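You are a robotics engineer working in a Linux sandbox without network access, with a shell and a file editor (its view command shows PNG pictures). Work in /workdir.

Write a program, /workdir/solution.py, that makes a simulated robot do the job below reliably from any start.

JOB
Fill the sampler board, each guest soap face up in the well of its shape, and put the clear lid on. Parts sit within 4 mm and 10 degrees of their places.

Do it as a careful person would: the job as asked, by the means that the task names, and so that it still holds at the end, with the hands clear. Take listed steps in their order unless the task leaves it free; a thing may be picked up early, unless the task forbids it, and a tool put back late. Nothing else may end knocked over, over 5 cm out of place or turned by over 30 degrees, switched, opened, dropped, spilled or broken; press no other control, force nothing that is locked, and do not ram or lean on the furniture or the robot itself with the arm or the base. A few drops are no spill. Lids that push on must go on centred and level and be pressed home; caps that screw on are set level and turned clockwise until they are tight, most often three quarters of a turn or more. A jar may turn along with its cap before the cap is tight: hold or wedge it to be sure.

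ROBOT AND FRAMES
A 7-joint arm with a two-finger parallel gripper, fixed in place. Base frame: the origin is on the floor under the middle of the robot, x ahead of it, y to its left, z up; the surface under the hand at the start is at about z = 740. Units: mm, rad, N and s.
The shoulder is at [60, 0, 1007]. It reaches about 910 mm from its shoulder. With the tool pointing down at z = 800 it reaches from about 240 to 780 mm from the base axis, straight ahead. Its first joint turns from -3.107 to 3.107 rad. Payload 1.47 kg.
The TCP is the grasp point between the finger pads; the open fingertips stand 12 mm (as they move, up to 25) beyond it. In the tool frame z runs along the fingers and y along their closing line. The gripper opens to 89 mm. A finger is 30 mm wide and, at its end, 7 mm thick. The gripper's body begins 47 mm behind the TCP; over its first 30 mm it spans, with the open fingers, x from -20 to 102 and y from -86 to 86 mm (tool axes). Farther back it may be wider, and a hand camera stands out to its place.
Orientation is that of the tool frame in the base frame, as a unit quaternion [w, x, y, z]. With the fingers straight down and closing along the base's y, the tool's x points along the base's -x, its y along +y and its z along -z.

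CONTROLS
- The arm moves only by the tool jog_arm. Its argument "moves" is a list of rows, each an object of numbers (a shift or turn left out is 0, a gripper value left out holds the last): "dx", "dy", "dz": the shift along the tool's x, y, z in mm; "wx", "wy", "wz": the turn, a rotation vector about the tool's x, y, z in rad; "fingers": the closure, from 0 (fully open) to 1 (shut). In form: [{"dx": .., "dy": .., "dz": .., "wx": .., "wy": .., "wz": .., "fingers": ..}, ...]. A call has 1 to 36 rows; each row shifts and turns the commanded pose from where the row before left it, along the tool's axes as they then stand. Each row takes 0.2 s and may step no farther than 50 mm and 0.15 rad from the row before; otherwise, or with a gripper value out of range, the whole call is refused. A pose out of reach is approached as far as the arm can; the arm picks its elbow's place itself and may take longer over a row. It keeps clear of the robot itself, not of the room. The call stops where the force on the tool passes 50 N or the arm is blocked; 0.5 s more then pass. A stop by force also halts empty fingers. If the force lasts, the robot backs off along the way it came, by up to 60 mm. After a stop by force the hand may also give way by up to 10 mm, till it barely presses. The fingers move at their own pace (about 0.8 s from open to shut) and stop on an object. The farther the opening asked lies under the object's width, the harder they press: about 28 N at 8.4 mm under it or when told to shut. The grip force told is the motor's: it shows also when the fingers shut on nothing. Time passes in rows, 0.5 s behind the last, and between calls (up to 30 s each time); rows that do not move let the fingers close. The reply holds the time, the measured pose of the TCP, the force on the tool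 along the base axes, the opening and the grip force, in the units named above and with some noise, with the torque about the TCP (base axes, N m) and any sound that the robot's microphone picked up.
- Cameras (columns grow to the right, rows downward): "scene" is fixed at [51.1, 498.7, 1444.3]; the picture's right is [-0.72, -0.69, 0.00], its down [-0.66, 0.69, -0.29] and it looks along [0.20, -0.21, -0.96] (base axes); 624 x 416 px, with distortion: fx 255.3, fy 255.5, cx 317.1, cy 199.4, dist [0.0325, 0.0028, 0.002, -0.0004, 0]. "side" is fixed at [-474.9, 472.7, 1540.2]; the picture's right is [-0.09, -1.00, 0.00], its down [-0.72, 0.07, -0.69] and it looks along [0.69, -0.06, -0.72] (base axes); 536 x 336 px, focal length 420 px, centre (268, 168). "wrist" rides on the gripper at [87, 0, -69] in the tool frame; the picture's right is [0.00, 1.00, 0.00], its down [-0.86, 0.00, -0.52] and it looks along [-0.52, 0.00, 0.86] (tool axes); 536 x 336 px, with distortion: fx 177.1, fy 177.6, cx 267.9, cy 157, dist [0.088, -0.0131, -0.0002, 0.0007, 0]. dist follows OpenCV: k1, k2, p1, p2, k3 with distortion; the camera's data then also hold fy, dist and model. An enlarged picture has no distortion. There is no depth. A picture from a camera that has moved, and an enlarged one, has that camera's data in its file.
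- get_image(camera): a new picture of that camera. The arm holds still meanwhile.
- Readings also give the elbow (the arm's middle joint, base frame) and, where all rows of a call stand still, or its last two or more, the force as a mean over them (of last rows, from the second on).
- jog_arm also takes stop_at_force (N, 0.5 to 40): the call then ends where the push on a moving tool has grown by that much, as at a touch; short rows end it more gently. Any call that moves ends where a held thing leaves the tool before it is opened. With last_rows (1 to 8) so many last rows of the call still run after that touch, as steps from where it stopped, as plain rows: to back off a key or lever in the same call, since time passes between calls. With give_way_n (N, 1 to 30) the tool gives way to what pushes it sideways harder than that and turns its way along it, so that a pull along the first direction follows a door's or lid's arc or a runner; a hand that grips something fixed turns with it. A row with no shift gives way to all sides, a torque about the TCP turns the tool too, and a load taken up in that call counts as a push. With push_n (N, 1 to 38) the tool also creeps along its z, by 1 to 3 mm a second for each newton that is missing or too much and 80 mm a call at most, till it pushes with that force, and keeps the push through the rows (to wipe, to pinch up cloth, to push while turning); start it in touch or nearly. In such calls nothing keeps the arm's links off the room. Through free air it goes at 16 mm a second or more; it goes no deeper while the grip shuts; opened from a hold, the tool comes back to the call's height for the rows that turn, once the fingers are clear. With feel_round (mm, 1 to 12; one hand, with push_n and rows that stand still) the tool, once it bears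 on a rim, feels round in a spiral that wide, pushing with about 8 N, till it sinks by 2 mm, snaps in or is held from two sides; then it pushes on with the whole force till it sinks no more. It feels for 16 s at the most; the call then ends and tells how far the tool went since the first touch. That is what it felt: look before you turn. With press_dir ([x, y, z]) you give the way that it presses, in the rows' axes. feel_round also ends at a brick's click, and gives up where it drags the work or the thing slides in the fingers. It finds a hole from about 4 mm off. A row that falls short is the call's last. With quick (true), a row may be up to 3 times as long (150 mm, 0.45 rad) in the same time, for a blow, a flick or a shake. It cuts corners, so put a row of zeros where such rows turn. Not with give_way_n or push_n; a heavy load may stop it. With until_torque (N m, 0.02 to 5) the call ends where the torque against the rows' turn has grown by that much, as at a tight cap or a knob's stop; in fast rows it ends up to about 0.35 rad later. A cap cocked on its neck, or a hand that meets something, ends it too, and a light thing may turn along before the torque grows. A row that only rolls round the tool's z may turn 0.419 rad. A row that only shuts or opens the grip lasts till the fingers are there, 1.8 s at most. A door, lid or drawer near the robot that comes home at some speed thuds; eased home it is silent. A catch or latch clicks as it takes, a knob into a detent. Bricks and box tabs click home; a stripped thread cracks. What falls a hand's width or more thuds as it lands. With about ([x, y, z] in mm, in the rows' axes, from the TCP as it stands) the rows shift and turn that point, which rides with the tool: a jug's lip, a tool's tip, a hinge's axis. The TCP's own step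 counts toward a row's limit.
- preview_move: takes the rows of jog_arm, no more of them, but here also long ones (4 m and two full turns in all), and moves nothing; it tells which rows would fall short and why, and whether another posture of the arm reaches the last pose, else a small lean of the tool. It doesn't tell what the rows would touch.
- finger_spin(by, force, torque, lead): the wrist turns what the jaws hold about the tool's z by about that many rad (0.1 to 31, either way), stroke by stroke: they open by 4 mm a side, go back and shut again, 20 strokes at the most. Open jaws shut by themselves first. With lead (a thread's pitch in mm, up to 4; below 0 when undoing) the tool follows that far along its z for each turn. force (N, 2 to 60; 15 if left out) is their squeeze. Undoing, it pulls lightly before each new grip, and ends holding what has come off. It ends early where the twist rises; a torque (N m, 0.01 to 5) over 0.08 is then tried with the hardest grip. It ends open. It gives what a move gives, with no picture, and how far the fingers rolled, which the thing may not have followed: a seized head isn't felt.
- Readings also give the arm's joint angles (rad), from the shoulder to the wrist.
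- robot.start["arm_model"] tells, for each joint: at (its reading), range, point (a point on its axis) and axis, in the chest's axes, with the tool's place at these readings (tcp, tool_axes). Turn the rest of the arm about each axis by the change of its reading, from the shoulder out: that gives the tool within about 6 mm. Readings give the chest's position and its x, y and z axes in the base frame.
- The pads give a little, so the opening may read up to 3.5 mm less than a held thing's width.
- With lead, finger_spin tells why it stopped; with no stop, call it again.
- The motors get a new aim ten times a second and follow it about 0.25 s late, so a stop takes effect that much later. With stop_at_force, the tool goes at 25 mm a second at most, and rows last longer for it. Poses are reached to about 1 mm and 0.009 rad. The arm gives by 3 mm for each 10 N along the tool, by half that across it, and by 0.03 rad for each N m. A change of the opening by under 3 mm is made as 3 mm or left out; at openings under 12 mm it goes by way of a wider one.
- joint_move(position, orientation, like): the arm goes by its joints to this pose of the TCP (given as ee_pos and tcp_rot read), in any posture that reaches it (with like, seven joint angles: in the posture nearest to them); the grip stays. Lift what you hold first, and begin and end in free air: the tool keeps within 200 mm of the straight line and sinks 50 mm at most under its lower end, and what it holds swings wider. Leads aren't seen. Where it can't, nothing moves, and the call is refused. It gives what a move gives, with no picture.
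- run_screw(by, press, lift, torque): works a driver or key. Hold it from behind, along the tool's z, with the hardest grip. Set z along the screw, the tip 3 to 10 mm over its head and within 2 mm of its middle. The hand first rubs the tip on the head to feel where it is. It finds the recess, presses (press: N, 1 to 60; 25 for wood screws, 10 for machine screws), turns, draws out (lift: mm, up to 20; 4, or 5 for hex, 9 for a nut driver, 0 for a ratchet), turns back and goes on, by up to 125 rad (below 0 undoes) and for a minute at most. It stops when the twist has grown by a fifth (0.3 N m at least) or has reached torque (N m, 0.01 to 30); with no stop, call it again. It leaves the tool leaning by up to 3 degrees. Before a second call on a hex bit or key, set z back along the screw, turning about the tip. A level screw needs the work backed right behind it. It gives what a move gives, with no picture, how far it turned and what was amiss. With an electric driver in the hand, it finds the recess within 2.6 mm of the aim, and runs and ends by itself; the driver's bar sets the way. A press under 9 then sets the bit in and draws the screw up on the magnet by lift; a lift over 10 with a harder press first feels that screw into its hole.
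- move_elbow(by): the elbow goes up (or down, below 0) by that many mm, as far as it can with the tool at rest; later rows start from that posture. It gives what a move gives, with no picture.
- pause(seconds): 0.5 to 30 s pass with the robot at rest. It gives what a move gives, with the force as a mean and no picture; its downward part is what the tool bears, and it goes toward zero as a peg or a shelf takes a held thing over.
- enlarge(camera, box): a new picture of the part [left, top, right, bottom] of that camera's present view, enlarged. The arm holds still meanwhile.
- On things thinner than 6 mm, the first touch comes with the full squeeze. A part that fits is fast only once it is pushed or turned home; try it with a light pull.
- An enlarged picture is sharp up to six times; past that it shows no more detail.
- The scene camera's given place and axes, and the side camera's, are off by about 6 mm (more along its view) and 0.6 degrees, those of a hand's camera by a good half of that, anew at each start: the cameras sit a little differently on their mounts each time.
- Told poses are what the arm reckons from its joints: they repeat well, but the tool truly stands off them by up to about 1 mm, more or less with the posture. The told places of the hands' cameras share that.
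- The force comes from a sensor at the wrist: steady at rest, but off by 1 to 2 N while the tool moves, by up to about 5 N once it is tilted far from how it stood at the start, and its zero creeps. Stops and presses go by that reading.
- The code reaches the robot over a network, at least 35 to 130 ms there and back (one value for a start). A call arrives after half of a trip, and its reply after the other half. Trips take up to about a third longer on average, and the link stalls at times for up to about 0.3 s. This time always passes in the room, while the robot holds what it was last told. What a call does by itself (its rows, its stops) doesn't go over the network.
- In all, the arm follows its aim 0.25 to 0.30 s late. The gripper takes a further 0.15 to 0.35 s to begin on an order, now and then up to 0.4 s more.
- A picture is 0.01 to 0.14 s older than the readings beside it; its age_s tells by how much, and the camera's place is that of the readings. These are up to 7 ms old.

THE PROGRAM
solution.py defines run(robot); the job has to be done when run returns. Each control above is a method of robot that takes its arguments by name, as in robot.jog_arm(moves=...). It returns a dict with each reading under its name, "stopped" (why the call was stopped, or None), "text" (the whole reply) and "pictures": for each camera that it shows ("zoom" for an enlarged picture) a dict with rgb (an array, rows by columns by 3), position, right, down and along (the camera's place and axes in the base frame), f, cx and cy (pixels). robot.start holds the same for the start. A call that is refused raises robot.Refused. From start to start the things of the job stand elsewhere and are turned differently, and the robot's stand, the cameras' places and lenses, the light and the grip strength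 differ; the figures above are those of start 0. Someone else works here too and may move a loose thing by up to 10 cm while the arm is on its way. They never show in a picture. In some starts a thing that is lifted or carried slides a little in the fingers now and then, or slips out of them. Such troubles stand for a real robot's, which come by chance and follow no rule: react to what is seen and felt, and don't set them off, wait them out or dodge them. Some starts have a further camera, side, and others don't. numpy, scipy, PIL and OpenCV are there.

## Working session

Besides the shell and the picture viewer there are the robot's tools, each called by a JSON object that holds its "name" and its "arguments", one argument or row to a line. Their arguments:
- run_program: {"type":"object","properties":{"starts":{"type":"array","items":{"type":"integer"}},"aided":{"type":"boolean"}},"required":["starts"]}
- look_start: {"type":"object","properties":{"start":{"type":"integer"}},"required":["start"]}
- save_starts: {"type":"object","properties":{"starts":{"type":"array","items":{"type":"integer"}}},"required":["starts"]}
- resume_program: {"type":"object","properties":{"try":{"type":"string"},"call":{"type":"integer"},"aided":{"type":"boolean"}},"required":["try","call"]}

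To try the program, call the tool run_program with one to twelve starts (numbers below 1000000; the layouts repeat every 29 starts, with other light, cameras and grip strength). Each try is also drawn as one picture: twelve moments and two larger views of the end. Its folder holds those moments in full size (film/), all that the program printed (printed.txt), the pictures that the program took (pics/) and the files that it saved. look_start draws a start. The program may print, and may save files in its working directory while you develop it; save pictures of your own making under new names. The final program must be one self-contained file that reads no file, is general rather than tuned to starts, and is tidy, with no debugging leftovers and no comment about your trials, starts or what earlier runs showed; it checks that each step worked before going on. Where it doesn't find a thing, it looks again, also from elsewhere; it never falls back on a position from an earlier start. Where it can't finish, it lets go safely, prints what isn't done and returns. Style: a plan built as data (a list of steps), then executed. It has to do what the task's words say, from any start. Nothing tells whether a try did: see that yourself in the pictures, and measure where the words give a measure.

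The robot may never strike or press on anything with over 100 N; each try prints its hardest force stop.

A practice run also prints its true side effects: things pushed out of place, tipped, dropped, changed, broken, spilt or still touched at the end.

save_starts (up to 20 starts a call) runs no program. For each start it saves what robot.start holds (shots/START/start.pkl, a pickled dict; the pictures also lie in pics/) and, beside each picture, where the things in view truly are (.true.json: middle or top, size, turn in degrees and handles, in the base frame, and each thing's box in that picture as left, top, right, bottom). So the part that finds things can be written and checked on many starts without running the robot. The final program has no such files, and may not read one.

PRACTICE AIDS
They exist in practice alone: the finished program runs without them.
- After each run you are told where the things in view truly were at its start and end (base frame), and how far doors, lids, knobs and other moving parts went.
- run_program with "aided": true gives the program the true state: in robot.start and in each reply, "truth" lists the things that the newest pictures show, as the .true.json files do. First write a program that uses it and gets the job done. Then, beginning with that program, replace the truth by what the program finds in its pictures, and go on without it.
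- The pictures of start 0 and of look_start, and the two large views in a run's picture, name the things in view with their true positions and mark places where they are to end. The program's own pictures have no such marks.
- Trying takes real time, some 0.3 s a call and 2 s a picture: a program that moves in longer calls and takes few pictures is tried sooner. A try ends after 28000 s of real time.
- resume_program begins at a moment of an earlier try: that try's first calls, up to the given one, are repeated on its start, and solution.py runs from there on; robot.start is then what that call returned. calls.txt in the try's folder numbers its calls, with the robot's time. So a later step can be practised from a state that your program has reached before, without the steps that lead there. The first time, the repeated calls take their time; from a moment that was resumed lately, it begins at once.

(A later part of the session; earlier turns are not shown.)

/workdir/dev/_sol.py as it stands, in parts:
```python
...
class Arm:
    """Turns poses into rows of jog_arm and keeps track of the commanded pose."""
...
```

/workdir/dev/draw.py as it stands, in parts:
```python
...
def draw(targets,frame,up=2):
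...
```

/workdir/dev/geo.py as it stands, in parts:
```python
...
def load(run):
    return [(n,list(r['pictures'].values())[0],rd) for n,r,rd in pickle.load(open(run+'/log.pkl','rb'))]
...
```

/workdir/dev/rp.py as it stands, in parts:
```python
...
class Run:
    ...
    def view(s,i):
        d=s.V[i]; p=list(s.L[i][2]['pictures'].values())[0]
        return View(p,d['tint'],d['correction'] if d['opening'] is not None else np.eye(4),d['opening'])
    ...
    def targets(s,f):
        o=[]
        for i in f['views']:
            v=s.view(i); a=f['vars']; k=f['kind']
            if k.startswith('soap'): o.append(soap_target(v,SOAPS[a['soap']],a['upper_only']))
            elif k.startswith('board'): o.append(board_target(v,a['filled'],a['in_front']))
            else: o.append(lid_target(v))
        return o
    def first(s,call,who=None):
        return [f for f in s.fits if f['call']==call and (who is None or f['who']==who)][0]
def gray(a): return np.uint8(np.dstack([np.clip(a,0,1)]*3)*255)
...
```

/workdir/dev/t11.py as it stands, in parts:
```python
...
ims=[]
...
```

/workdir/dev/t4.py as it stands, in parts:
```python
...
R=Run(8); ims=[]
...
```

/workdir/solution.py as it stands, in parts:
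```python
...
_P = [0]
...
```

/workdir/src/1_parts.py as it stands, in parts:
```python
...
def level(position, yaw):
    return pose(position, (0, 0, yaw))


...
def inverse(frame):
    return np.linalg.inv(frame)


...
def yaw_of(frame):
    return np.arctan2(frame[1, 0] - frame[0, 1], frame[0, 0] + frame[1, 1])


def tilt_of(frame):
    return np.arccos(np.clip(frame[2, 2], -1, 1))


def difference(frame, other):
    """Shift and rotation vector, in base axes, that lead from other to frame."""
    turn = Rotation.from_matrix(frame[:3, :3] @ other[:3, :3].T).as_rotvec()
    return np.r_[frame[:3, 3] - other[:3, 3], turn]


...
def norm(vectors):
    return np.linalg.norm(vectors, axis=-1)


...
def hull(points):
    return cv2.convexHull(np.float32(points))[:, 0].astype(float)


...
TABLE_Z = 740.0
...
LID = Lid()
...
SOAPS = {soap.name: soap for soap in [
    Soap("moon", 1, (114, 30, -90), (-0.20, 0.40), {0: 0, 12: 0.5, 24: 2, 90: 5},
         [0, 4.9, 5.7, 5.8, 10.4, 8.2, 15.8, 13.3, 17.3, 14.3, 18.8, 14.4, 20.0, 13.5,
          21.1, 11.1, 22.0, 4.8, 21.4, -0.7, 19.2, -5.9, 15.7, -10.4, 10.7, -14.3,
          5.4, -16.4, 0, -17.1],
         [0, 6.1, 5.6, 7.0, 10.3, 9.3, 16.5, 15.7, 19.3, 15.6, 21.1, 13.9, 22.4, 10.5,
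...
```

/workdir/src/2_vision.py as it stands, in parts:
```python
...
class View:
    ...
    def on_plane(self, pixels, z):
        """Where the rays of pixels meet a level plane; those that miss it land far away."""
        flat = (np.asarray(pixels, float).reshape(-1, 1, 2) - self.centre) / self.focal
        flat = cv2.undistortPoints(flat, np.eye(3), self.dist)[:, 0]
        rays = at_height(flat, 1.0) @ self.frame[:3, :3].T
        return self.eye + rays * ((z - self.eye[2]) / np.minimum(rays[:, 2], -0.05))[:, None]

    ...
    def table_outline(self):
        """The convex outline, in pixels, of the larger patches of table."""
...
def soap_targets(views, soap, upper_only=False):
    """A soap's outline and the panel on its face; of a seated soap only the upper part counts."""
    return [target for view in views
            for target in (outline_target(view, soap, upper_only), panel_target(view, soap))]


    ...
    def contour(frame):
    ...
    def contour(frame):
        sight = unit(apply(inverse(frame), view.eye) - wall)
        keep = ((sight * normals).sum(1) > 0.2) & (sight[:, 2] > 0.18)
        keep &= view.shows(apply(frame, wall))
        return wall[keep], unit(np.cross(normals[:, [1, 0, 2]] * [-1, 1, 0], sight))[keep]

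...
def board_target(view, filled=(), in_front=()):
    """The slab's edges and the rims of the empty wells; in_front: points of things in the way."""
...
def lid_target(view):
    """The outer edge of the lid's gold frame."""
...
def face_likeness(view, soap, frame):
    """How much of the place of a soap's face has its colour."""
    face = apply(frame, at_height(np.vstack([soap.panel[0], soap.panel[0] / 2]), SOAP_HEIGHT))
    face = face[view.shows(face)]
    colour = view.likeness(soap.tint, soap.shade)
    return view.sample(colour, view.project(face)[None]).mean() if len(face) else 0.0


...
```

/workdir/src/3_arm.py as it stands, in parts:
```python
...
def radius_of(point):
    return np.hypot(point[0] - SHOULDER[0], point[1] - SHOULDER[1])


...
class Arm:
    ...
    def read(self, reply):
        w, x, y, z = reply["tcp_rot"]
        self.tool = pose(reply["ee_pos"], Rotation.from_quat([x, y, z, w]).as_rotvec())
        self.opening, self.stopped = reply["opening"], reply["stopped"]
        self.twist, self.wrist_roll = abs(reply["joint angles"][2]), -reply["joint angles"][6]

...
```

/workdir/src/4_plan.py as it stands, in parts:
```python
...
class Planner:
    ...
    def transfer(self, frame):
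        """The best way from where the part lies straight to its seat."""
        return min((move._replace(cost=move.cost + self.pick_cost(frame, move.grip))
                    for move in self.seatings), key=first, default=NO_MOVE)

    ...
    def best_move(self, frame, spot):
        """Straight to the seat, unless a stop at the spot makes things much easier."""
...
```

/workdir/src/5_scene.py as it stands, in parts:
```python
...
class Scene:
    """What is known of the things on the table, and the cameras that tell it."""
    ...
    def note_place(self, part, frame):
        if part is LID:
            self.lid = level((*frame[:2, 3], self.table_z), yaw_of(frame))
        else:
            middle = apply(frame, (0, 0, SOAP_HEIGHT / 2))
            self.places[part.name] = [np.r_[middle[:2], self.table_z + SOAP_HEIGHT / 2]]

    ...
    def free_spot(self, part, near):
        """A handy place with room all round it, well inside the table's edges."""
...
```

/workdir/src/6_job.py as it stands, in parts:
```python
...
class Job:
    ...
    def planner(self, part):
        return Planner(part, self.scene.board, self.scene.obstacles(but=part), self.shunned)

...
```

```bash
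cd /workdir && cat src/6_job.py src/9_dev.py; cat dev/S.py dev/rp.py dev/samples.py dev/calls.py dev/draw.py
```

```text
# ---------------------------------------------------------------- the job

Hold = namedtuple("Hold", "part grip in_hand")

TOUCH = 4.0
GAP = 3.5                           # above the board's top, for the last look
CALIBRATION_VIEWS = [(300, 0, 0, 0.2), (240, 1.4, 0, 0.2), (270, 1.3, -0.3, 0.75),
                     (240, -1.3, 0.4, 0), (240, -1.7, 0, 0.2)]   # distance, roll, lean, slant


def misfit(part, frame, goal):
    """How far, at most, the underside of a part lies beside its place."""
    underside = at_height(part.hull, 0.0)
    return norm((apply(frame, underside) - apply(goal, underside))[:, :2]).max()


def backed(tool, by):
    return tool @ pose((0, 0, -by))


class Job:
    def __init__(self, robot):
        self.arm = Arm(robot)
        self.scene = Scene(robot, self.arm)
        self.hold = None
        self.shunned = []

    # ---- moving

    def go(self, *stops, **how):
        """A move that has to get through."""
        arrived = self.arm.move(*stops, **how)
        self.check_hold()
        miss = difference(self.arm.tool, stops[-1])
        if not arrived and (self.arm.stopped or norm(miss[:3]) > 15 or norm(miss[3:]) > 0.15):
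            self.shunned.append(stops[-1])
            raise Setback(f"a move fell short ({self.arm.stopped or 'out of reach'})")

    def check_hold(self):
        if self.hold and self.arm.stopped:
            self.arm.set_fingers(0)
        if self.hold and self.arm.opening < 12:
            (part, _, in_hand), self.hold = self.hold, None
            self.scene.note_place(part, self.arm.tool @ in_hand)
            raise Setback(f"the {part.name} slipped out of the fingers")

    def overhead(self, tool):
        """The pose, raised till the hand and its load clear all that stands on the table."""
        points = apply(tool, hand_points(30))
        if self.hold:
            points = np.vstack([points, self.hold.part.corners(tool @ self.hold.in_hand)])
        return raised(tool, max(self.scene.table_z + KNOB_TOP + 8 - points[:, 2].min(), 0))

    def travel(self, target, opening=None):
        ends = [self.overhead(self.arm.aim), self.overhead(target)]
        way = list(way_between(*ends, self.arm.wrist_roll))
        sag = self.overhead(way[len(way) // 2])[2, 3] - way[len(way) // 2][2, 3]
        self.go(*(raised(end, sag) for end in ends), target, opening=opening)

    def untwist(self, near):
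        """Set the arm's posture right, over the middle of the table, if the elbow has wandered."""
        if self.arm.twist > 0.8:
            spot = max(self.scene.spots([520], 0.1, near), key=lambda spot: min(spot[0], 250))[1]
            home = tool_pose(spot + (0, 0, 240), azimuth_of(spot))
            if not self.arm.move(self.overhead(self.arm.aim), home):
                self.arm.move(raised(self.arm.aim, 100))
            self.arm.untwist(home)
            self.check_hold()

    def look_at(self, point, distance, roll=None):
        """Bring the hand camera over a point, at a slant; if it is far off, from the near side."""
        self.untwist(point)
        if roll is None:
            roll = np.clip(self.arm.wrist_roll, -1.6, 1.6) if radius_of(point) < 600 else 0.0
        tool = viewpoint(point, distance, roll, 0.0, 0.45)
        if arm_for(tool).stretch > MAX_STRETCH + 0.12 * distance:
            tool = viewpoint(point, distance, 0.4 * roll, 0.5, -0.3)
        self.travel(within_reach(tool), MAX_OPENING)

    def look_round(self, points, distance):
        """Close views of these points from three sides."""
        views = []
        for roll in np.array([2.0, 0.0, -2.0]) * np.copysign(1, self.arm.wrist_roll):
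            self.look_at(points.mean(0), distance, roll)
            views.append(self.scene.look_closely(points, 1.1))
        return views

    def searches(self):
        """Yields at once, and then after each look over the table from another place."""
        yield
        for _, spot in self.scene.spots([480], 0.5, self.arm.tool[:3, 3]):
            self.untwist(spot)
            self.travel(within_reach(viewpoint(spot, 400, 0.0, 0.3, 0.1)), MAX_OPENING)
            self.scene.survey([self.scene.look(camera) for camera in self.scene.first_views])
            yield

    # ---- the board

    def survey(self):
        self.scene.survey(list(self.scene.first_views.values()))

    def find_board(self):
        scene = self.scene
        for _ in self.searches():
            if scene.board is not None:
                self.travel(within_reach(viewpoint(scene.board[:3, 3], *CALIBRATION_VIEWS[0])))
                view = scene.look()
                try:
                    scene.see_board([view], FREE)
                    return scene.note_soaps([view])
                except Setback:
                    scene.board = None
        raise Setback("the board was not found")

    def calibrate(self):
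        scene, views, boards = self.scene, [], []
        self.find_board()
        for view in CALIBRATION_VIEWS:
            top = raised(scene.board, BOARD_TOP)
            self.travel(within_reach(viewpoint(top[:3, 3], *view)), MAX_OPENING)
            views.append(scene.look_closely(apply(top, at_height(SLAB, 0.0)), margin=1.1))
            scene.see_board(views[-1:], FREE)
            boards.append(scene.board)
        correction, board, disagreement = solve_mount(views, boards)
        if disagreement > 2.0:
            raise Setback("the views of the board disagree")
        scene.correction, scene.board, scene.table_z = correction, board, board[2, 3]

    # ---- taking and placing

    def planner(self, part):
        return Planner(part, self.scene.board, self.scene.obstacles(but=part), self.shunned)

    def measure_again(self, part, guess):
        """A view of a part at rest from between the fingers, and the part's pose in it."""
        if part is LID:
            view = self.scene.look()
            return view, fit([lid_target(view)], guess, ON_TABLE, 5)
        view = self.scene.look_closely(part.corners(guess))
        return view, fit_soap_again(view, part, guess)

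    def pick(self, part, frame, grip):
        """Come up to a part, look at it once more from just before it, and grip it."""
        opening = grip.width + part.play
        handle = apply(inverse(grip.tool), part.hides(np.eye(4))[0])
        standoff = fingertip(opening) + 10 - handle[:, 2].min()
        self.travel(backed(frame @ grip.tool, standoff), opening)
        found = self.measure_again(part, frame)[1]
        if found.quality < 0.5 or misfit(part, found.frame, frame) > 6:
            self.shunned.append(frame @ grip.tool)
            raise Setback(f"the {part.name} is not where it was")
        tool = found.frame @ grip.tool
        reached = self.arm.move(backed(tool, standoff - 6), tool, step=4, touch=2 * TOUCH)
        if reached:
            self.arm.set_fingers(0)
        if not reached or not 18 < self.arm.opening < opening - 3:
            self.shunned.append(tool)
            self.arm.set_fingers(opening)
            self.go(backed(self.arm.aim, standoff), step=15)
            raise Setback(f"the fingers got no hold of the {part.name}")
        self.hold = Hold(part, grip, inverse(grip.tool))
        view, gripped = self.measure_again(part, found.frame)
        frame = gripped.frame if gripped.quality > 0.6 else found.frame
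        self.hold = Hold(part, grip, inverse(view.tool) @ frame)

    def measure_held(self, beside=np.zeros((0, 3))):
        """Where the part in the hand is now, as it may have slid, and the views that tell it."""
        scene, (part, _, in_hand) = self.scene, self.hold
        frame = self.arm.tool @ in_hand
        if part is LID:
            halves = [rectangle(150, 136) + (x, 0) for x in (-78, 78)]
            views = [scene.look_closely(apply(frame, at_height(half, 20.0)), 1.0) for half in halves]
            found = fit_held_lid(views, views[0].tool @ in_hand)
        else:
            views = [scene.look_closely(np.vstack([part.corners(frame), beside]), 1.5)]
            found = fit_held_soap(views[0], part, views[0].tool @ in_hand)
        if found.quality < 0.6:
            raise Setback(f"the {part.name} sits badly in the fingers")
        self.hold = self.hold._replace(in_hand=inverse(views[0].tool) @ found.frame)
        return found.frame, views

    def hover_over(self, seat):
        """Carry the held part over its seat, and see there how both of them stand."""
        scene, part = self.scene, self.hold.part
        for _ in range(4):
            before = scene.board
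            self.travel(self.overhead(before @ seat @ inverse(self.hold.in_hand)))
            frame, views = self.measure_held(part.corners(before @ seat, SINK))
            scene.see_board([scene.look()] + views, ON_TABLE, part.hides(frame))
            if self.planner(part).seat_cost(
                    seat, inverse(self.hold.in_hand), self.arm.opening) == np.inf:
                raise Setback(f"the {part.name} needs another grip")
            if misfit(part, frame, scene.board @ seat) < 8:
                return frame
        raise Setback(f"the {part.name} does not come over its place")

    def align(self, seat, frame):
        """Bring the held part just above its seat; gives the tool's pose with the part seated."""
        scene, part = self.scene, self.hold.part
        for _ in range(4):
            goal = raised(scene.board @ seat, SINK + GAP)
            tool = goal @ inverse(frame) @ self.arm.aim
            self.go(raised(tool, max(frame[2, 3] - goal[2, 3] - 10, 0)), tool, step=5, touch=TOUCH)
            frame, views = self.measure_held()
            scene.glimpse_board(views, part.hides(frame))
            goal = scene.board @ seat
            if misfit(part, frame, goal) < 1.0 and norm(difference(frame, goal)[3:5]) < 0.03:
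                break
        return goal @ inverse(frame) @ self.arm.aim

    def lower_into(self, seat):
        """Set the held part into its seat and let go of it."""
        part = self.hold.part
        for aside in (0, 0, 0.9, -0.9):
            seated = self.align(seat, self.hover_over(seat))
            seated = pose(aside * unit(seated[:3, 0] * [1, 1, 0])) @ seated
            short_by = release_height(inverse(self.hold.in_hand), self.arm.opening)
            self.arm.move(raised(seated, SINK + GAP - 1), raised(seated, short_by or -1.5),
                          step=1.5, touch=TOUCH)
            self.check_hold()
            if self.arm.tool[2, 3] - seated[2, 3] < min(short_by + 3, SINK - 1):
                return self.let_go()
            self.go(raised(self.arm.aim, 15), step=10)
        self.shunned.append(seated)
        raise Setback(f"the {part.name} does not go into its place")

    def let_go(self):
        self.scene.note_place(self.hold.part, self.arm.tool @ self.hold.in_hand)
        self.arm.set_fingers(self.arm.opening + 2 + RELEASE_PLAY)
        self.hold = None
        away = backed(self.arm.aim, 30)
        self.go(away, self.overhead(away), step=10)

    def set_down(self, tool):
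        """Lower the held part till it touches, which it should with the tool there, and let go."""
        self.travel(self.overhead(tool))
        self.arm.move(raised(tool, 12), step=4, touch=TOUCH)
        if not self.arm.stopped:
            self.arm.move(raised(tool, -12), step=1.5, touch=TOUCH)
        self.check_hold()
        self.let_go()

    def bring_home(self, part, find):
        """Move a part to its seat, by stops on the table if it has to be turned or righted."""
        for _ in range(5):
            frame = find()
            if frame is None:
                return
            move = self.planner(part).best_move(frame, self.scene.free_spot(part, frame[:3, 3]))
            if move.cost == np.inf:
                break
            self.pick(part, frame, move.grip)
            if move.stop is None:
                return self.lower_into(move.seat)
            self.set_down(move.stop @ move.grip.tool)
        raise Setback(f"the {part.name} can't be brought to its place")

    def get_clear(self):
        """Bring the hand up from among the things, and put down what it still holds."""
        self.go(self.overhead(self.arm.aim), step=20)
        if self.hold:
            part, grip, _ = self.hold
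            self.untwist(self.arm.tool[:3, 3])
            spot = self.scene.free_spot(part, self.arm.tool[:3, 3])
            self.set_down(self.planner(part).put_down([(0, grip)], spot).stop @ grip.tool)

    def put_down_here(self):
        """The last resort to empty the hand."""
        if self.hold:
            lowest = self.hold.part.corners(self.arm.aim @ self.hold.in_hand)[:, 2].min()
            self.arm.move(raised(self.arm.aim, self.scene.table_z - lowest), step=2, touch=TOUCH)
            self.let_go()

    # ---- the soaps

    def places_of(self, soap):
        """Yields the places where a soap may be, each with the hand camera over it."""
        scene = self.scene
        for _ in self.searches():
            tried = []
            for _ in range(5):
                fresh = [place for place in scene.places[soap.name]
                         if all(norm(place - other) > 35 for other in tried)]
                if not fresh:
                    break
                self.look_at(fresh[0], 200)
                view = scene.look()
                scene.note_soaps([view])
                seen = [middle for _, middle in soap_sightings(view, soap)
                        if norm(middle - fresh[0]) < 45]
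                tried += fresh[:1] + seen[:1]
                yield np.r_[tried[-1][:2], scene.table_z]
            scene.places[soap.name] = []

    def find_soap(self, soap):
        """The pose of a soap, or None if it sits face up in its well."""
        scene = self.scene
        for near in self.places_of(soap):
            view = scene.look_closely(soap.corners(level(near, 0)), 1.9)
            if norm((scene.board @ soap.seat)[:2, 3] - near[:2]) < 30:
                scene.glimpse_board([view])
                if (scene.shows_seated(view, soap)
                        and panel_evidence(view, soap, scene.board @ soap.seat) > 0):
                    return None
            found = fit_standing_soap(view, soap, near, 15)
            if (found.quality < 0.75 or face_likeness(view, soap, found.frame) < 0.4
                    or panel_evidence(view, soap, found.frame) <= 0):
                if colour_area(view, soap, near) < 250:
                    continue
                views = self.look_round(near + grid([-40, 40], [-40, 40], [0, 45]), 200)
                found = fit_fallen_soap(views, soap, near + (0, 0, SOAP_HEIGHT / 2))
            if found.quality > 0.55:
                scene.note_place(soap, found.frame)
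                return found.frame
        raise Setback(f"the {soap.name} was not found")

    def seat_soap(self, soap):
        scene = self.scene
        self.bring_home(soap, lambda: self.find_soap(soap))
        view = scene.look_closely(soap.corners(scene.board @ soap.seat), 1.6)
        if not scene.shows_seated(view, soap):
            raise Setback(f"the {soap.name} is not seated")
        scene.filled.add(soap.name)

    def check_wells(self):
        scene, missing = self.scene, []
        self.look_at(scene.board[:3, 3], 260)
        scene.see_board([scene.look()], ON_TABLE)
        view = scene.look_closely(LID.corners(scene.board), 1.1)
        scene.see_board([view], ON_TABLE)
        for soap in [soap for soap in SOAPS.values() if not scene.shows_seated(view, soap)]:
            self.look_at((scene.board @ soap.seat)[:3, 3], 200)
            scene.see_board([scene.look()], ON_TABLE)
            if not scene.shows_seated(scene.look_closely(soap.corners(scene.board @ soap.seat)), soap):
                missing.append(soap.name)
                scene.filled.discard(soap.name)
                scene.note_place(soap, scene.board @ soap.seat)
        if missing:
            raise Setback("not seated: " + ", ".join(missing), undoes=missing)

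    # ---- the lid

    def is_closed(self, frame):
        """Whether the lid, in this pose, sits home on the board."""
        return any(norm(LID.corners(frame) - LID.corners(self.scene.board @ LID.seat @ turn)).max()
                   < 3.5 for turn in LID.turns)

    def find_lid(self):
        """The pose of the lid, or None if it sits home on the board."""
        scene = self.scene
        for _ in self.searches():
            if scene.lid is None:
                continue
            self.look_at(scene.lid[:3, 3], 320)
            view = scene.look()
            roughs = [find_lid(view, scene.lid[:3, 3], 150, scene.board, lift)[1]
                      for lift in (0, 12, 24, 34)]
            roughs = [raised(rough, scene.table_z - TABLE_Z) for rough in roughs if rough is not None]
            scene.lid = None
            if not roughs:
                continue
            view = scene.look_closely(LID.corners(roughs[0]), 1.15)
            found = fit([lid_target(view)], roughs[0], ON_TABLE, 12)
            if found.quality < 0.8:
                found = fit_fallen_lid(self.look_round(LID.corners(roughs[-1]), 320), roughs)
            if found.quality > 0.4:
                scene.note_place(LID, found.frame)
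                return None if self.is_closed(found.frame) else found.frame
        raise Setback("the lid was not found")

    def put_lid_on(self):
        self.bring_home(LID, self.find_lid)

    def check_lid(self):
        scene = self.scene
        self.look_at(scene.board[:3, 3], 280)
        view = scene.look_closely(LID.corners(scene.board), 1.2)
        found = fit([lid_target(view)], scene.board @ LID.seat, FREE, 6)
        if found.quality < 0.5 or not self.is_closed(found.frame):
            raise Setback("the lid is not seated", undoes=["lid"])


# ---------------------------------------------------------------- the plan

Step = namedtuple("Step", "name title action arguments after")

PLAN = [
    Step("survey", "look over the table", Job.survey, (), []),
    Step("board", "measure the board", Job.calibrate, (), ["survey"]),
    *(Step(name, f"seat the {name} soap", Job.seat_soap, (soap,), ["board"])
      for name, soap in SOAPS.items()),
    Step("wells", "check the wells", Job.check_wells, (), ["board", *SOAPS]),
    Step("lid", "put the lid on", Job.put_lid_on, (), ["board", "wells"]),
    Step("closed", "check the lid", Job.check_lid, (), ["lid"]),
]
TRIES = 9


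def run(robot):
    job, done, failures = Job(robot), set(), Counter()
    troubles = (Setback, robot.Refused, ValueError, cv2.error)
    while True:
        due = [step for step in PLAN if step.name not in done and done.issuperset(step.after)
               and failures[step.name] < TRIES]
        if not due:
            break
        step = min(due, key=lambda step: failures[step.name] // 3)
        try:
            step.action(job, *step.arguments)
            done.add(step.name)
            print("done:", step.title)
        except troubles as trouble:
            print(f"{step.title}: {trouble}")
            failures[step.name] += 1
            done.difference_update(getattr(trouble, "undoes", ()))
            for recover in (job.get_clear, job.get_clear, job.put_down_here):
                with suppress(*troubles):
                    recover()
    for step in PLAN:
        if step.name not in done:
            print("NOT DONE:", step.title)


# ======== DEV ========
import pickle as _pk, time as _tm, traceback as _tb
np.set_printoptions(precision=2, suppress=True, linewidth=200)
_LOG = []; _N = [0]
class _Proxy:
    def __init__(s, r): s._r = r; s.start = r.start; s.Refused = r.Refused
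    def __getattr__(s, n):
        def f(**k):
            r = getattr(s._r, n)(**k); _N[0] += 1
            _LOG.append((n, k, {a: b for a, b in r.items() if a != 'text'}))
            if r.get('stopped'): print('   [%d] stop: %s' % (_N[0], r['stopped'][:90]), r.get('force'), r.get('opening'))
            if 'sound' in r.get('text', '') or 'thud' in r.get('text', ''): print('   [%d] SOUND' % _N[0], [l for l in r['text'].split('\n') if 'sound' in l or 'thud' in l])
            if r.get('pictures'): _P[0] += 1
            return r
        return f
_P = [0]
def _d(a, b): return difference(a, b) * [1, 1, 1, 1e3, 1e3, 1e3]
_fit0 = fit
def fit(targets, guess, spread, reach, axes=np.eye(4)):
    r = _fit0(targets, guess, spread, reach, axes)
    import sys
    f = sys._getframe(1); nm = f.f_code.co_name
    if not nm.startswith('<') and not nm.startswith('fit_'):
        print('   [%d] fit %-14s q %.2f n %3d' % (_N[0], nm, r.quality, r.count), _d(r.frame, guess))
    _LOG.append(('fit', nm, dict(call=_N[0], guess=guess, frame=r.frame, quality=r.quality, spread=spread, reach=reach, n=len(targets), kind=targets[0].contour.__qualname__,
        vars={k: (v.name if isinstance(v, Soap) else set(v) if isinstance(v, set) else v) for k, v in zip(targets[0].contour.__code__.co_freevars, [c.cell_contents for c in targets[0].contour.__closure__]) if k != 'view'},
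        views=[t.view._id for t in targets])))
    return r
_view0 = Scene.view
def _view(self, camera, picture):
    v = _view0(self, camera, picture); v._id = len(_LOG) - 1
    _LOG.append(('view', camera, dict(id=v._id, tint=v.table_tint, correction=self.correction, opening=v.opening, aim=self.arm.aim, tool=self.arm.tool, vtool=v.tool)))
    return v
Scene.view = _view
_move0 = Arm.move
def _move(self, *stops, **how):
    r = _move0(self, *stops, **how)
    _LOG.append(('move', how, dict(target=stops[-1], tool=self.tool, arrived=r)))
    if not r: print('   [%d] short' % _N[0], _d(self.tool, stops[-1]))
    return r
Arm.move = _move
def _trace(cls, name, show):
    f0 = getattr(cls, name) if cls else globals()[name]
    def f(*a, **k):
        r = f0(*a, **k); print('   [%d] %s' % (_N[0], name), show(r, *a)); return r
    setattr(cls, name, f) if cls else globals().__setitem__(name, f)
_trace(None, 'solve_mount', lambda r, *a: (_d(r[0], np.eye(4)), r[1][:3, 3], round(np.degrees(yaw_of(r[1])), 2), round(r[2], 2)))
_trace(Job, 'pick_soap', lambda r, j, s, f, g: (s.name, f[:3, 3], 'lean %.2f width %.1f opening %.1f roll %.2f' % (g.lean, g.width, j.arm.opening, j.arm.wrist_roll), _d(j.hold.in_hand, inverse(g.tool))))
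_trace(None, 'fit_held_soap', lambda r, v, s, g: 'q %.2f n %d %s' % (r.quality, r.count, _d(inverse(v.tool) @ r.frame, inverse(v.tool) @ g)))
_trace(None, 'fit_held_lid', lambda r, v, g: 'q %.2f n %d %s' % (r.quality, r.count, _d(inverse(v[0].tool) @ r.frame, inverse(v[0].tool) @ g)))
_trace(None, 'fit_standing_soap', lambda r, v, s, n, w: '%s q %.2f n %d face %.2f %s' % (s.name, r.quality, r.count, face_likeness(v, s, r.frame), r.frame[:3, 3] - n))
_misfit0 = misfit
def misfit(p, a, b):
    import sys
    r = _misfit0(p, a, b)
    if sys._getframe(1).f_code.co_name in ('align', 'hover_over'): print('   [%d] misfit %.2f' % (_N[0], r), _d(a, b))
    return r
_run0 = run
def run(robot):
    t0 = _tm.time(); c0 = _tm.process_time()
    try:
        _run0(_Proxy(robot))
    except Exception:
        print(_tb.format_exc())
    print('calls', _N[0], 'pics', _P[0], 'real %.0f cpu %.0f' % (_tm.time() - t0, _tm.process_time() - c0))
    _pk.dump((robot.start, _LOG), open('log.pkl', 'wb'))
import glob,os,types,sys
_d=os.path.dirname(os.path.abspath(__file__))
_src=''.join(open(f).read() for f in sorted(glob.glob(_d+'/../src/[1-8]_*.py')))
open(_d+'/_sol.py','w').write(_src)
from _sol import *
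np.set_printoptions(precision=3,suppress=True,linewidth=200)
from draw import *
from mont import mont
import pickle,sys,glob
class Run:
    def __init__(s,n):
        a=str(n).split('.'); s.dir=glob.glob(f'/workdir/runs/{int(a[0]):03d}_'+('*' if len(a)==1 else 'start'+a[1]))[0]
        s.start,s.L=pickle.load(open(s.dir+'/log.pkl','rb'))
        s.V={e[2]['id']:e[2] for e in s.L if e[0]=='view'}
        s.call={}; c=0
        for i,e in enumerate(s.L):
            if e[0] not in ('view','fit','move'): c+=1
            s.call[i]=c
        s.idx={}
        for i,c in s.call.items(): s.idx.setdefault(c,i)
        s.fits=[dict(e[2],who=e[1]) for e in s.L if e[0]=='fit']
    def view(s,i):
        d=s.V[i]; p=list(s.L[i][2]['pictures'].values())[0]
        return View(p,d['tint'],d['correction'] if d['opening'] is not None else np.eye(4),d['opening'])
    def at(s,call): return s.view(s.idx[call])
    def targets(s,f):
        o=[]
        for i in f['views']:
            v=s.view(i); a=f['vars']; k=f['kind']
            if k.startswith('soap'): o.append(soap_target(v,SOAPS[a['soap']],a['upper_only']))
            elif k.startswith('board'): o.append(board_target(v,a['filled'],a['in_front']))
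            else: o.append(lid_target(v))
        return o
    def first(s,call,who=None):
        return [f for f in s.fits if f['call']==call and (who is None or f['who']==who)][0]
def gray(a): return np.uint8(np.dstack([np.clip(a,0,1)]*3)*255)
if __name__=='__main__':
    R=Run(sys.argv[1]); ims=[]
    for a in sys.argv[2:]:
        a=a.split(':'); c=int(a[0].rstrip('mp'))
        if a[0].endswith('p'): ims.append((c,np.uint8(R.at(c).rgb))); continue
        f=R.first(c,a[1] if len(a)>1 else None)
        for t in R.targets(f):
            ims.append(('%d %s %.2f'%(c,f['who'],f['quality']),draw(t,f['frame'],1)))
            if a[0].endswith('m'): ims.append(('',gray(t.inside)))
    mont(ims,'/workdir/v/a.png',cols=3 if len(ims)<10 else 4)
from rp import *
def samples(pattern='011'):
    out=[]
    for d in sorted(glob.glob(f'/workdir/runs/{pattern}_start*')):
        n=d.split('/')[-1].split('_start'); R=Run(f'{int(n[0])}.{n[1]}')
        for e in R.L:
            if e[0]=='move' and e[1]=='sample':
                s=dict(e[2]); s['id']=f"{int(n[0])}.{n[1]}.{s['name']}"
                s['wide']=[R.at(a) for a,b in s['calls']]; s['zoom']=[R.at(b) for a,b in s['calls']]
                yield s
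if __name__=='__main__':
    ims=[]
    for s in samples(sys.argv[1]):
        if len(sys.argv)>2 and not any(a in s['id'] for a in sys.argv[2:]): continue
        for v in s['zoom']: ims.append((s['id']+' %d'%s['truth']['tilt'],np.uint8(v.rgb)))
    mont(ims,'/workdir/v/a.png',cols=4,size=(402,252))
from rp import *
R=Run(sys.argv[1])
for c in range(int(sys.argv[2]),int(sys.argv[3])+1):
    n,k,r=R.L[R.idx[c]]
    if 'ee_pos' in r:
        w,x,y,z=r['tcp_rot']; T=pose(r['ee_pos'],Rotation.from_quat([x,y,z,w]).as_rotvec())
        print(c,n,len(k.get('moves',[])),r['ee_pos'],'rad %.0f'%radius_of(T[:3,3]),'post',posture_of(T),'q',r['joint angles'],'elb',r['elbow'],'open',r['opening'],r['stopped'])
    else: print(c,n,k)
from S import *
def resid(target,frame):
    v=target.view; p,a=target.contour(frame)
    P=apply(frame,p); px=v.project(P); n=normals_in(v,frame,a)
    off,cl=edge_offsets(target,px,n,3.0)
    return p,a,px,off,cl,v.scale(P.mean(0))
def draw(targets,frame,up=2):
    targets=targets if isinstance(targets,list) else [targets]
    v=targets[0].view
    im=cv2.resize(np.uint8(v.rgb),None,fx=up,fy=up,interpolation=cv2.INTER_CUBIC)
    for target in targets:
      if len(target.contour(frame)[0]):
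        p,a,px,off,cl,sc=resid(target,frame)
        for q,o,c in zip(px,off,cl):
            good=c>.35 and abs(o)<max(1.2,.3*sc)
            cv2.circle(im,tuple(np.int32(((q+.5)*up-.5)*16)),16,(0,255,0) if good else (255,0,0),-1,cv2.LINE_AA,4)
    return im
```

```bash
cd /workdir && cat > src/9_dev.py <<'EOF'


# ======== DEV ========
import pickle as _pk, time as _tm, traceback as _tb, sys as _sys, os as _os
np.set_printoptions(precision=2, suppress=True, linewidth=200)
_LOG = []; _N = [0]; _P = [0]; _T = [0.0]
class _Proxy:
    def __init__(s, r): s._r = r; s.start = r.start; s.Refused = r.Refused
    def __getattr__(s, n):
        def f(**k):
            r = getattr(s._r, n)(**k); _N[0] += 1
            _LOG.append((n, k, {a: b for a, b in r.items() if a != 'text'}))
            if r.get('stopped'): print('   [%d] stop: %s' % (_N[0], r['stopped'][:90]), r.get('force'), r.get('opening'))
            if 'sound' in r.get('text', '') or 'thud' in r.get('text', ''): print('   [%d] SOUND' % _N[0], [l for l in r['text'].split('\n') if 'sound' in l or 'thud' in l])
            if r.get('pictures'): _P[0] += 1
            return r
        return f
def _d(a, b): return difference(a, b) * [1, 1, 1, 1e3, 1e3, 1e3]
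_DESC = {}
def _describe(name):
    f0 = globals()[name]
    def f(view, *a, **k):
        t = f0(view, *a, **k)
        t.contour._desc = (name, view._id, [x.name if isinstance(x, Soap) else set(x) if isinstance(x, set) else x for x in a], k)
        return t
    globals()[name] = f
for _n in ('outline_target', 'panel_target', 'board_target', 'lid_target'): _describe(_n)
_fit0 = fit
def fit(targets, guess, spread, reach, axes=np.eye(4)):
    r = _fit0(targets, guess, spread, reach, axes)
    nm = _sys._getframe(1).f_code.co_name
    if not nm.startswith('<') and not nm.startswith('fit_') and nm != 'panel_evidence':
        print('   [%d] fit %-14s q %.2f n %3d' % (_N[0], nm, r.quality, r.count), _d(r.frame, guess))
    if nm != '<genexpr>' or _sys._getframe(2).f_code.co_name != 'best_fit' or True:
        _LOG.append(('fit', nm, dict(call=_N[0], guess=guess, frame=r.frame, quality=r.quality, spread=spread, reach=reach, axes=axes, desc=[t.contour._desc for t in targets])))
    return r
_view0 = Scene.view
def _view(self, camera, picture):
    v = _view0(self, camera, picture); v._id = len(_LOG) - 1
    _LOG.append(('view', camera, dict(id=v._id, tint=v.table_tint, correction=self.correction, opening=v.opening, aim=self.arm.aim, tool=self.arm.tool, vtool=v.tool,
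        board=getattr(self, 'board', None), lid=getattr(self, 'lid', None), filled=set(getattr(self, 'filled', ())), table_z=getattr(self, 'table_z', 0))))
    return v
Scene.view = _view
_move0 = Arm.move
def _move(self, *stops, **how):
    r = _move0(self, *stops, **how)
    _LOG.append(('move', how, dict(target=stops[-1], tool=self.tool, arrived=r)))
    if not r: print('   [%d] short' % _N[0], _d(self.tool, stops[-1]))
    return r
Arm.move = _move
def _trace(cls, name, show):
    f0 = getattr(cls, name) if cls else globals()[name]
    def f(*a, **k):
        c0 = _tm.process_time(); r = f0(*a, **k); c = _tm.process_time() - c0
        print('   [%d] %s' % (_N[0], name), show(r, *a), '(%.1f s)' % c if c > 2 else ''); return r
    setattr(cls, name, f) if cls else globals().__setitem__(name, f)
def _fr(f): return '%s yaw %.0f tilt %.0f' % (f[:3, 3], np.degrees(yaw_of(f)), np.degrees(tilt_of(f)))
_trace(None, 'solve_mount', lambda r, *a: (_d(r[0], np.eye(4)), r[1][:3, 3], round(np.degrees(yaw_of(r[1])), 2), round(r[2], 2)))
_trace(Job, 'pick', lambda r, j, s, f, g: (s.name, f[:3, 3], 'tilt %.2f width %.1f opening %.1f roll %.2f twist %.2f' % (np.pi - tilt_of(f @ g.tool), g.width, j.arm.opening, j.arm.wrist_roll, j.arm.twist), _d(j.hold.in_hand, inverse(g.tool))))
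_trace(Planner, 'best_move', lambda r, p, f, s: 'cost %.1f %s' % (r.cost, 'direct' if r.stop is None else 'stop ' + _fr(r.stop)))
_trace(Arm, 'untwist', lambda r, a, t: 'twist %.2f roll %.2f' % (a.twist, a.wrist_roll))
_trace(None, 'fit_held_soap', lambda r, v, s, g: 'q %.2f n %d %s' % (r.quality, r.count, _d(inverse(v.tool) @ r.frame, inverse(v.tool) @ g)))
_trace(None, 'fit_held_lid', lambda r, v, g: 'q %.2f n %d %s' % (r.quality, r.count, _d(inverse(v[0].tool) @ r.frame, inverse(v[0].tool) @ g)))
_trace(None, 'fit_standing_soap', lambda r, v, s, n, w: '%s q %.2f n %d face %.2f %s' % (s.name, r.quality, r.count, face_likeness(v, s, r.frame), r.frame[:3, 3] - n))
_trace(None, 'fit_soap_again', lambda r, v, s, g: 'q %.2f n %d %s' % (r.quality, r.count, _d(r.frame, g)))
_trace(None, 'fit_fallen_soap', lambda r, v, s, n: '%s q %.2f n %d %s' % (s.name, r.quality, r.count, _fr(r.frame)))
_trace(None, 'fit_fallen_lid', lambda r, v, g: 'q %.2f n %d %s' % (r.quality, r.count, _fr(r.frame)))
_trace(None, 'panel_evidence', lambda r, *a: '%.1f' % r)
_trace(None, 'colour_area', lambda r, *a: '%.0f' % r)
_misfit0 = misfit
def misfit(p, a, b):
    r = _misfit0(p, a, b)
    if _sys._getframe(1).f_code.co_name in ('align', 'hover_over'): print('   [%d] misfit %.2f' % (_N[0], r), _d(a, b))
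    return r
_run0 = run
def run(robot):
    t0 = _tm.time(); c0 = _tm.process_time()
    try:
        _run0(_Proxy(robot))
    except Exception:
        print(_tb.format_exc())
    print('calls', _N[0], 'pics', _P[0], 'real %.0f cpu %.0f' % (_tm.time() - t0, _tm.process_time() - c0))
    _pk.dump((robot.start, _LOG), open('log.pkl', 'wb'))
EOF
python3 - <<'EOF'
import re
s=open('/workdir/dev/rp.py').read()
old=s[s.index("    def targets(s,f):"):s.index("    def first(")]
new='''    def targets(s,f):
        o=[]
        if 'desc' in f:
            for name,i,a,k in f['desc']:
                a=[SOAPS[x] if isinstance(x,str) else x for x in a]
                o.append(globals()[name](s.view(i),*a,**k))
            return o
        for i in f['views']:
            v=s.view(i); a=f['vars']; k=f['kind']
            if k.startswith('soap'): o+=soap_targets([v],SOAPS[a['soap']],a['upper_only'])
            elif k.startswith('board'): o.append(board_target(v,a['filled'],a['in_front']))
            else: o.append(lid_target(v))
        return o
'''
s=s.replace(old,new)
s=s.replace("""        for t in R.targets(f):
            ims.append(('%d %s %.2f'%(c,f['who'],f['quality']),draw(t,f['frame'],1)))
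            if a[0].endswith('m'): ims.append(('',gray(t.inside)))""","""        T=R.targets(f); G={}
        for t in T: G.setdefault(t.view.rgb.tobytes()[:5000]+t.view.frame.tobytes(),[]).append(t)
        for g in G.values():
            ims.append(('%d %s %.2f'%(c,f['who'],f['quality']),draw(g,f['frame'],1)))
            if a[0].endswith('m'): ims.append(('',gray(g[0].inside)))""")
s=s.replace("return [f for f in s.fits if f['call']==call and (who is None or f['who']==who)][0]","return max([f for f in s.fits if f['call']==call and (who is None or f['who']==who)],key=lambda f:f['quality']-(f['who']=='panel_evidence'))")
open('/workdir/dev/rp.py','w').write(s)
EOF
./build.sh && python3 -c "import solution" && cd dev && cat t_survey.py t_plan.py t3.py t4.py t6.py t9.py t10.py t11.py; python3 -m pyflakes --version
```

```text
1823 solution.py
from S import *
import pickle,json,time,sys
class R: pass
for i in (range(29) if len(sys.argv)<2 else map(int,sys.argv[1:])):
    s=pickle.load(open(f'../shots/{i}/start.pkl','rb'))
    T={t['name'].split()[0]:t for t in json.load(open(f'../shots/{i}/pics/000_scene.true.json'))['things']}
    for cams in (('scene','side','wrist'),('scene','wrist')):
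        r=R(); r.start=dict(s,pictures={c:s['pictures'][c] for c in cams}); t0=time.time()
        j=Job(r); j.survey(); sc=j.scene; o=[]
        for nm,f in (('sampler',sc.board),('clear',sc.lid)):
            o.append(nm+(':none' if f is None else ':%.0f/%.0f'%(norm(f[:2,3]-T[nm]['centre'][:2]),(np.degrees(yaw_of(f))-T[nm]['yaw']+90)%180-90)))
        for n in SOAPS:
            e=[norm(p[:2]-T[n]['centre'][:2]) for p in sc.places[n]]
            if not e or e[0]>30: o.append(n+str(np.int32(e)))
        rows=j.arm.rows_along([viewpoint(sc.board[:3,3],*CALIBRATION_VIEWS[0])],40)
        print(i,len(cams),*o,len(rows),'%.1f'%(time.time()-t0))
from S import *
import json,sys,time
for soap in SOAPS.values():
    b=level((500,0,740),0)
    obs=[obstacle(b@s.seat,s.hull,24) for s in SOAPS.values() if s is not soap]
    print(soap.name,[(round(np.degrees(yaw_of(g.tool@DOWN))+90)%180,round(float(g.width),1),g.tool[:2,3].round(1).tolist(),round(float(clearance(b@soap.seat@g.tool,g.width+5,obs)),1)) for g in grips_of(soap)[::26]])
for i in range(29):
    t0=time.time()
    T={t['name'].split()[0]:t for t in json.load(open(f'../shots/{i}/pics/000_scene.true.json'))['things']}
    F={n:level((*t['centre'][:2],740),np.radians(t['yaw']-(90 if n=='moon' else 0))) for n,t in T.items()}
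    if len(F)<12: print(i,'missing',set(SOAPS)-set(F)); continue
    b=F['sampler']; done=[]; o=[]
    for n,soap in SOAPS.items():
        obs=[obstacle(b,CASE,21),obstacle(F['clear'],CASE,33),obstacle(F['clear'],circle(14),61)]+[obstacle(b@s.seat,s.hull,24) if m in done else obstacle(F[m],circle(25),24) for m,s in SOAPS.items() if m!=n]
        se=seating_costs(soap,b,obs); c,g,seat=best_transfer(soap,F[n],se,obs)
        if c>2.5:
            spot=around_shoulder(560,azimuth_of(F[n][:3,3]),740)
            c2,g2,stop=best_detour(soap,F[n],spot,se,[])
            o.append('%s r%.0f/%.0f direct %.1f%s seat %.1f detour %.1f%s;'%(n,radius_of(F[n][:3,3]),radius_of((b@soap.seat)[:3,3]),c,'(%.2f)'%g.lean if c<99 else '',min(x[0] for x in se),c2,'(%.2f)'%g2.lean if c2<99 else ''))
        done.append(n)
    print(i,*o,'%.1fs'%(time.time()-t0))
from rp import *
import time
R=Run(8); ims=[]
seen=set()
for f in R.fits:
    if f['who']=='measure' and f['kind'].startswith('soap') and f['quality']>0.7 and f['call'] not in seen:
        seen.add(f['call'])
        n=f['vars']['soap']
        v=R.view(f['views'][0]); s=SOAPS[n]
        t=time.time()
        r=fit_standing_soap(v,s,f['frame'][:3,3]+[3,-2,0],9)
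        d=min((difference(r.frame@k,f['frame']) for k in s.turns),key=lambda d:abs(d[5]))
        T=soap_target(v,s); p,a,g,px,off,cl,sc=resid(T,r.frame)
        print(f['call'],'%-8s'%n,'q %.2f'%r.quality,d*[1,1,1,1e3,1e3,1e3],'groove n %d off %.2f clear %.2f'%(g.sum(),np.median(off[g])/sc,np.median(cl[g])),'step off %.2f sd %.2f'%(np.median(off[~g])/sc,np.std(off[~g])/sc),'face %.2f'%face_likeness(v,s,r.frame),'%.1fs'%(time.time()-t))
        ims.append((n,draw(T,r.frame,1)))
mont(ims,'/workdir/v/a.png',cols=4)
from rp import *
import time
R=Run(8); ims=[]
seen=set(); grip={}
rng=np.random.default_rng(0)
K=np.array([1,1,1,1e3,1e3,1e3])
for f in R.fits:
    if not f['kind'].startswith('soap') or f['call'] in seen: continue
    n=f['vars']['soap']; s=SOAPS[n]
    if f['who']=='measure' and f['quality']>0.7:
        seen.add(f['call']); v=R.view(f['views'][0])
        r=fit([soap_target(v,s)],f['frame'],ON_TABLE,2); grip[n]=inverse(v.tool)@r.frame
    if f['who']=='measure_held':
        seen.add(f['call']); v=R.view(f['views'][0])
        g=v.tool@grip[n]
        r=fit_held_soap(v,s,g)
        mid=pose((0,0,0))
        d=difference(inverse(v.tool)@r.frame,grip[n])*K
        out=[]
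        t=time.time()
        for k in range(2):
            m=pose(apply(g,(0,0,12)))
            sl=pose(v.tool[:3,:3]@[rng.uniform(-7,7),0,rng.uniform(-8,2)])@m@pose(turn=v.tool[:3,:3]@[0,rng.uniform(-.35,.35),0])@inverse(m)
            r2=fit_held_soap(v,s,sl@g)
            out.append('%.2f %s'%(r2.quality,np.round((difference(inverse(v.tool)@r2.frame,grip[n])*K)[[0,2,4]],1)))
        print(f['call'],'%-8s'%n,'q %.2f'%r.quality,np.round(d,1),out,'%.1fs'%(time.time()-t))
        if sum(a==n for a,_ in ims)<2: ims.append((n,draw(soap_target(v,s),r.frame,1)))
mont(ims,'/workdir/v/a.png',cols=4)
from samples import *
import time
FL=pose((0,0,SOAP_HEIGHT),(0,np.pi,0))
res={}
for s in samples(sys.argv[1]):
    if len(sys.argv)>2 and not any(a in s['id'] for a in sys.argv[2:]): continue
    so=SOAPS[s['name']]; c=np.array(s['truth']['centre']); t=time.time()
    V=s['zoom'][:3]; near=np.r_[c[:2]+[12,-9],s['table_z']+12]
    m=middle_of_colour(V,so,near)
    f=fit_fallen_soap(V,so,near)
    e=[panel_evidence(V,so,F) for F in (f.frame,f.frame@FL)]
    F=f.frame if e[0]>e[1] else f.frame@FL
    mid=apply(F,(*(so.hull.min(0)+so.hull.max(0))/2,12))
    print('%-16s q %.2f n %d tilt %3.0f true %3d'%(s['id'],f.quality,f.count,np.degrees(tilt_of(F)),s['truth']['tilt']),'err',np.round(mid-c,1),'col',np.round(m-apply(F,(0,0,12))),'panel %.0f %.0f'%tuple(e),'%.1fs'%(time.time()-t),flush=True)
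    res[s['id']]=F
pickle.dump(res,open('/tmp/t6_%s.pkl'%sys.argv[1],'wb'))
from rp import *
for st in range(4,12):
    R=Run('10.%d'%st); q=np.array([e[2]['joint angles'] for e in R.L if e[0]=='jog_arm'])
    print(st,'elbow calls',sum(e[0]=='move_elbow' for e in R.L),'min',q.min(0),'max',q.max(0))
    o=[]
    for f in R.fits:
        if f['who'] in ('is_seated',):
            v=R.view(f['views'][0]); so=SOAPS[f['vars']['soap']]
            o.append('%s %.0f/%d'%(so.name[:3],panel_evidence([v],so,f['frame']),len(panel_target(v,so).contour(f['frame'])[0])))
    print('  seated',' '.join(o))
    o=[]; best={}
    for f in R.fits:
        if f['who']=='<genexpr>' and f['spread']==ON_TABLE and f['kind'].startswith('soap') and f['quality']>best.get(f['call'],{'quality':.75})['quality']: best[f['call']]=f
    for f in best.values():
        v=R.view(f['views'][0]); so=SOAPS[f['vars']['soap']]
        o.append('%s %.0f/%d'%(so.name[:3],panel_evidence([v],so,f['frame']),len(panel_target(v,so).contour(f['frame'])[0])))
    print('  standing',' '.join(o))
from draw import *
from mont import mont
import pickle,json
class Rb:
    def __init__(s,st): s.start=st
ims=[]
for n in range(29):
    st=pickle.load(open(f'../shots/{n}/start.pkl','rb')); r=Rb(st); sc=Scene(r,Arm(r))
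    for v in sc.first_views.values():
        o=v.table_outline()
        if o is not None:
            c=v.on_plane(o,TABLE_Z)[:,:2]; sc.table=hull(np.vstack([sc.table,c[norm(c)<1500]]))
    im=np.full((300,300,3),255,np.uint8); P=lambda p:np.int32(np.c_[150-np.atleast_2d(p)[:,1]/8,200-np.atleast_2d(p)[:,0]/8])
    cv2.polylines(im,[P(sc.table)],True,(0,150,0),2)
    for r_ in (400,640): cv2.circle(im,tuple(P(SHOULDER[:2])[0]),r_//8,(200,200,200),1)
    for t in json.load(open(f'../shots/{n}/pics/000_scene.true.json'))['things']:
        if t['size'][0]>100: cv2.polylines(im,[P(turned(CASE,np.radians(t['yaw']))+t['centre'][:2])],True,(200,100,0) if 'board' in t['name'] else (0,0,255),1)
        else: cv2.circle(im,tuple(P(t['centre'][:2])[0]),3,(255,0,0),-1)
    ims.append((n,im))
mont(ims,'/workdir/v/a.png',cols=6,size=(300,300))
from samples import *
ims=[]
for s in samples('012'):
    if s['id'] in sys.argv[1:]:
        so=SOAPS[s['name']]
        for v in (s['wide'][0],s['wide'][2]):
            ims.append((s['id'],np.uint8(v.rgb))); ims.append(('',gray(v.likeness(so.tint,so.shade))))
            px=np.int32(v.project(np.array(s['truth']['centre'])+[0,0,10])); print(s['id'],v.tint[px[1],px[0]],v.light[px[1],px[0]])
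mont(ims,'/workdir/v/a.png',cols=4)
python3.13: No module named pyflakes
```

```bash
cd /workdir/dev && (python3 t_survey.py > /tmp/survey.txt 2>&1 &) ; cat > t_plan.py <<'EOF'
from S import *
import json,sys,time
class Sc(Scene):
    def __init__(s): pass
for i in (range(29) if len(sys.argv)<2 else map(int,sys.argv[1:])):
    t0=time.time()
    T={t['name'].split()[0]:t for t in json.load(open(f'../shots/{i}/pics/000_scene.true.json'))['things']}
    F={n:level((*t['centre'][:2],740),np.radians(t['yaw']-(90 if n=='moon' else 0))) for n,t in T.items()}
    if len(F)<12: print(i,'missing',set(SOAPS)-set(F)); continue
    import pickle
    class R: pass
    r=R(); r.start=pickle.load(open(f'../shots/{i}/start.pkl','rb'))
    j=Job(r); sc=j.scene
    for v in sc.first_views.values():
        o=v.table_outline()
        if o is not None:
            c=v.on_plane(o,TABLE_Z)[:,:2]; sc.table=hull(np.vstack([sc.table,c[norm(c)<1500]]))
    sc.board=F['sampler']; sc.lid=F['clear']; F['lid']=sc.lid
    for n in SOAPS: sc.note_place(SOAPS[n],F[n])
    o=[]
    for n,p in [*SOAPS.items(),('lid',LID)]:
        t1=time.time()
        P=j.planner(p); m=P.best_move(F[n],sc.free_spot(p,F[n][:3,3]))
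        if m.cost>4 or m.stop is not None:
            o.append('%s r%.0f/%.0f %.1f%s tilt %.2f %.0fs;'%(n,radius_of(F[n][:3,3]),radius_of((sc.board@p.seat)[:3,3]),m.cost,'' if m.stop is None else ' DETOUR(direct %.1f)'%P.transfer(F[n]).cost,np.pi-tilt_of(m.grip.tool) if m.grip else -1,time.time()-t1))
        if p is not LID: sc.filled.add(n)
    print(i,*o,'%.1fs'%(time.time()-t0),flush=True)
EOF
python3 t_plan.py; cat /tmp/survey.txt
```

```text
0 2.9s
1 diamond r852/537 12.3 DETOUR(direct inf) tilt 0.60 1s; square r814/594 8.8 DETOUR(direct 14.6) tilt 0.60 1s; oval r760/512 6.3 DETOUR(direct 9.6) tilt 0.37 2s; 6.6s
2 heart r793/348 7.4 tilt 0.45 1s; 3.8s
3 clover r767/472 4.6 tilt 0.30 2s; oval r778/473 5.1 DETOUR(direct 13.2) tilt 0.37 2s; 5.7s
4 triangle r832/531 8.5 DETOUR(direct inf) tilt 0.53 1s; 3.2s
5 moon r760/385 2.4 DETOUR(direct inf) tilt 0.23 1s; 3.8s
6 2.9s
7 2.8s
8 oval r737/478 9.0 tilt 0.15 2s; 4.9s
9 3.0s
10 3.0s
11 clover r609/800 5.9 tilt 0.37 1s; drop r533/770 5.4 tilt 0.30 1s; 4.0s
12 3.1s
13 3.3s
14 3.3s
15 3.1s
16 2.9s
17 triangle r826/452 7.0 DETOUR(direct 9.9) tilt 0.53 1s; 3.6s
18 diamond r739/692 4.1 tilt 0.23 2s; square r779/589 5.5 tilt 0.37 2s; 5.9s
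19 diamond r788/489 13.1 tilt 0.37 1s; oval r797/562 12.3 tilt 0.45 2s; 5.8s
20 oval r851/490 16.8 DETOUR(direct inf) tilt 0.70 5s; 7.5s
21 2.9s
22 2.9s
23 2.8s
24 square r803/564 6.2 tilt 0.37 2s; 4.9s
25 diamond r786/616 7.1 tilt 0.30 1s; 4.4s
26 2.6s
27 square r801/496 7.6 tilt 0.45 1s; 3.8s
28 oval r845/361 16.9 DETOUR(direct inf) tilt 0.52 3s; 6.0s
```

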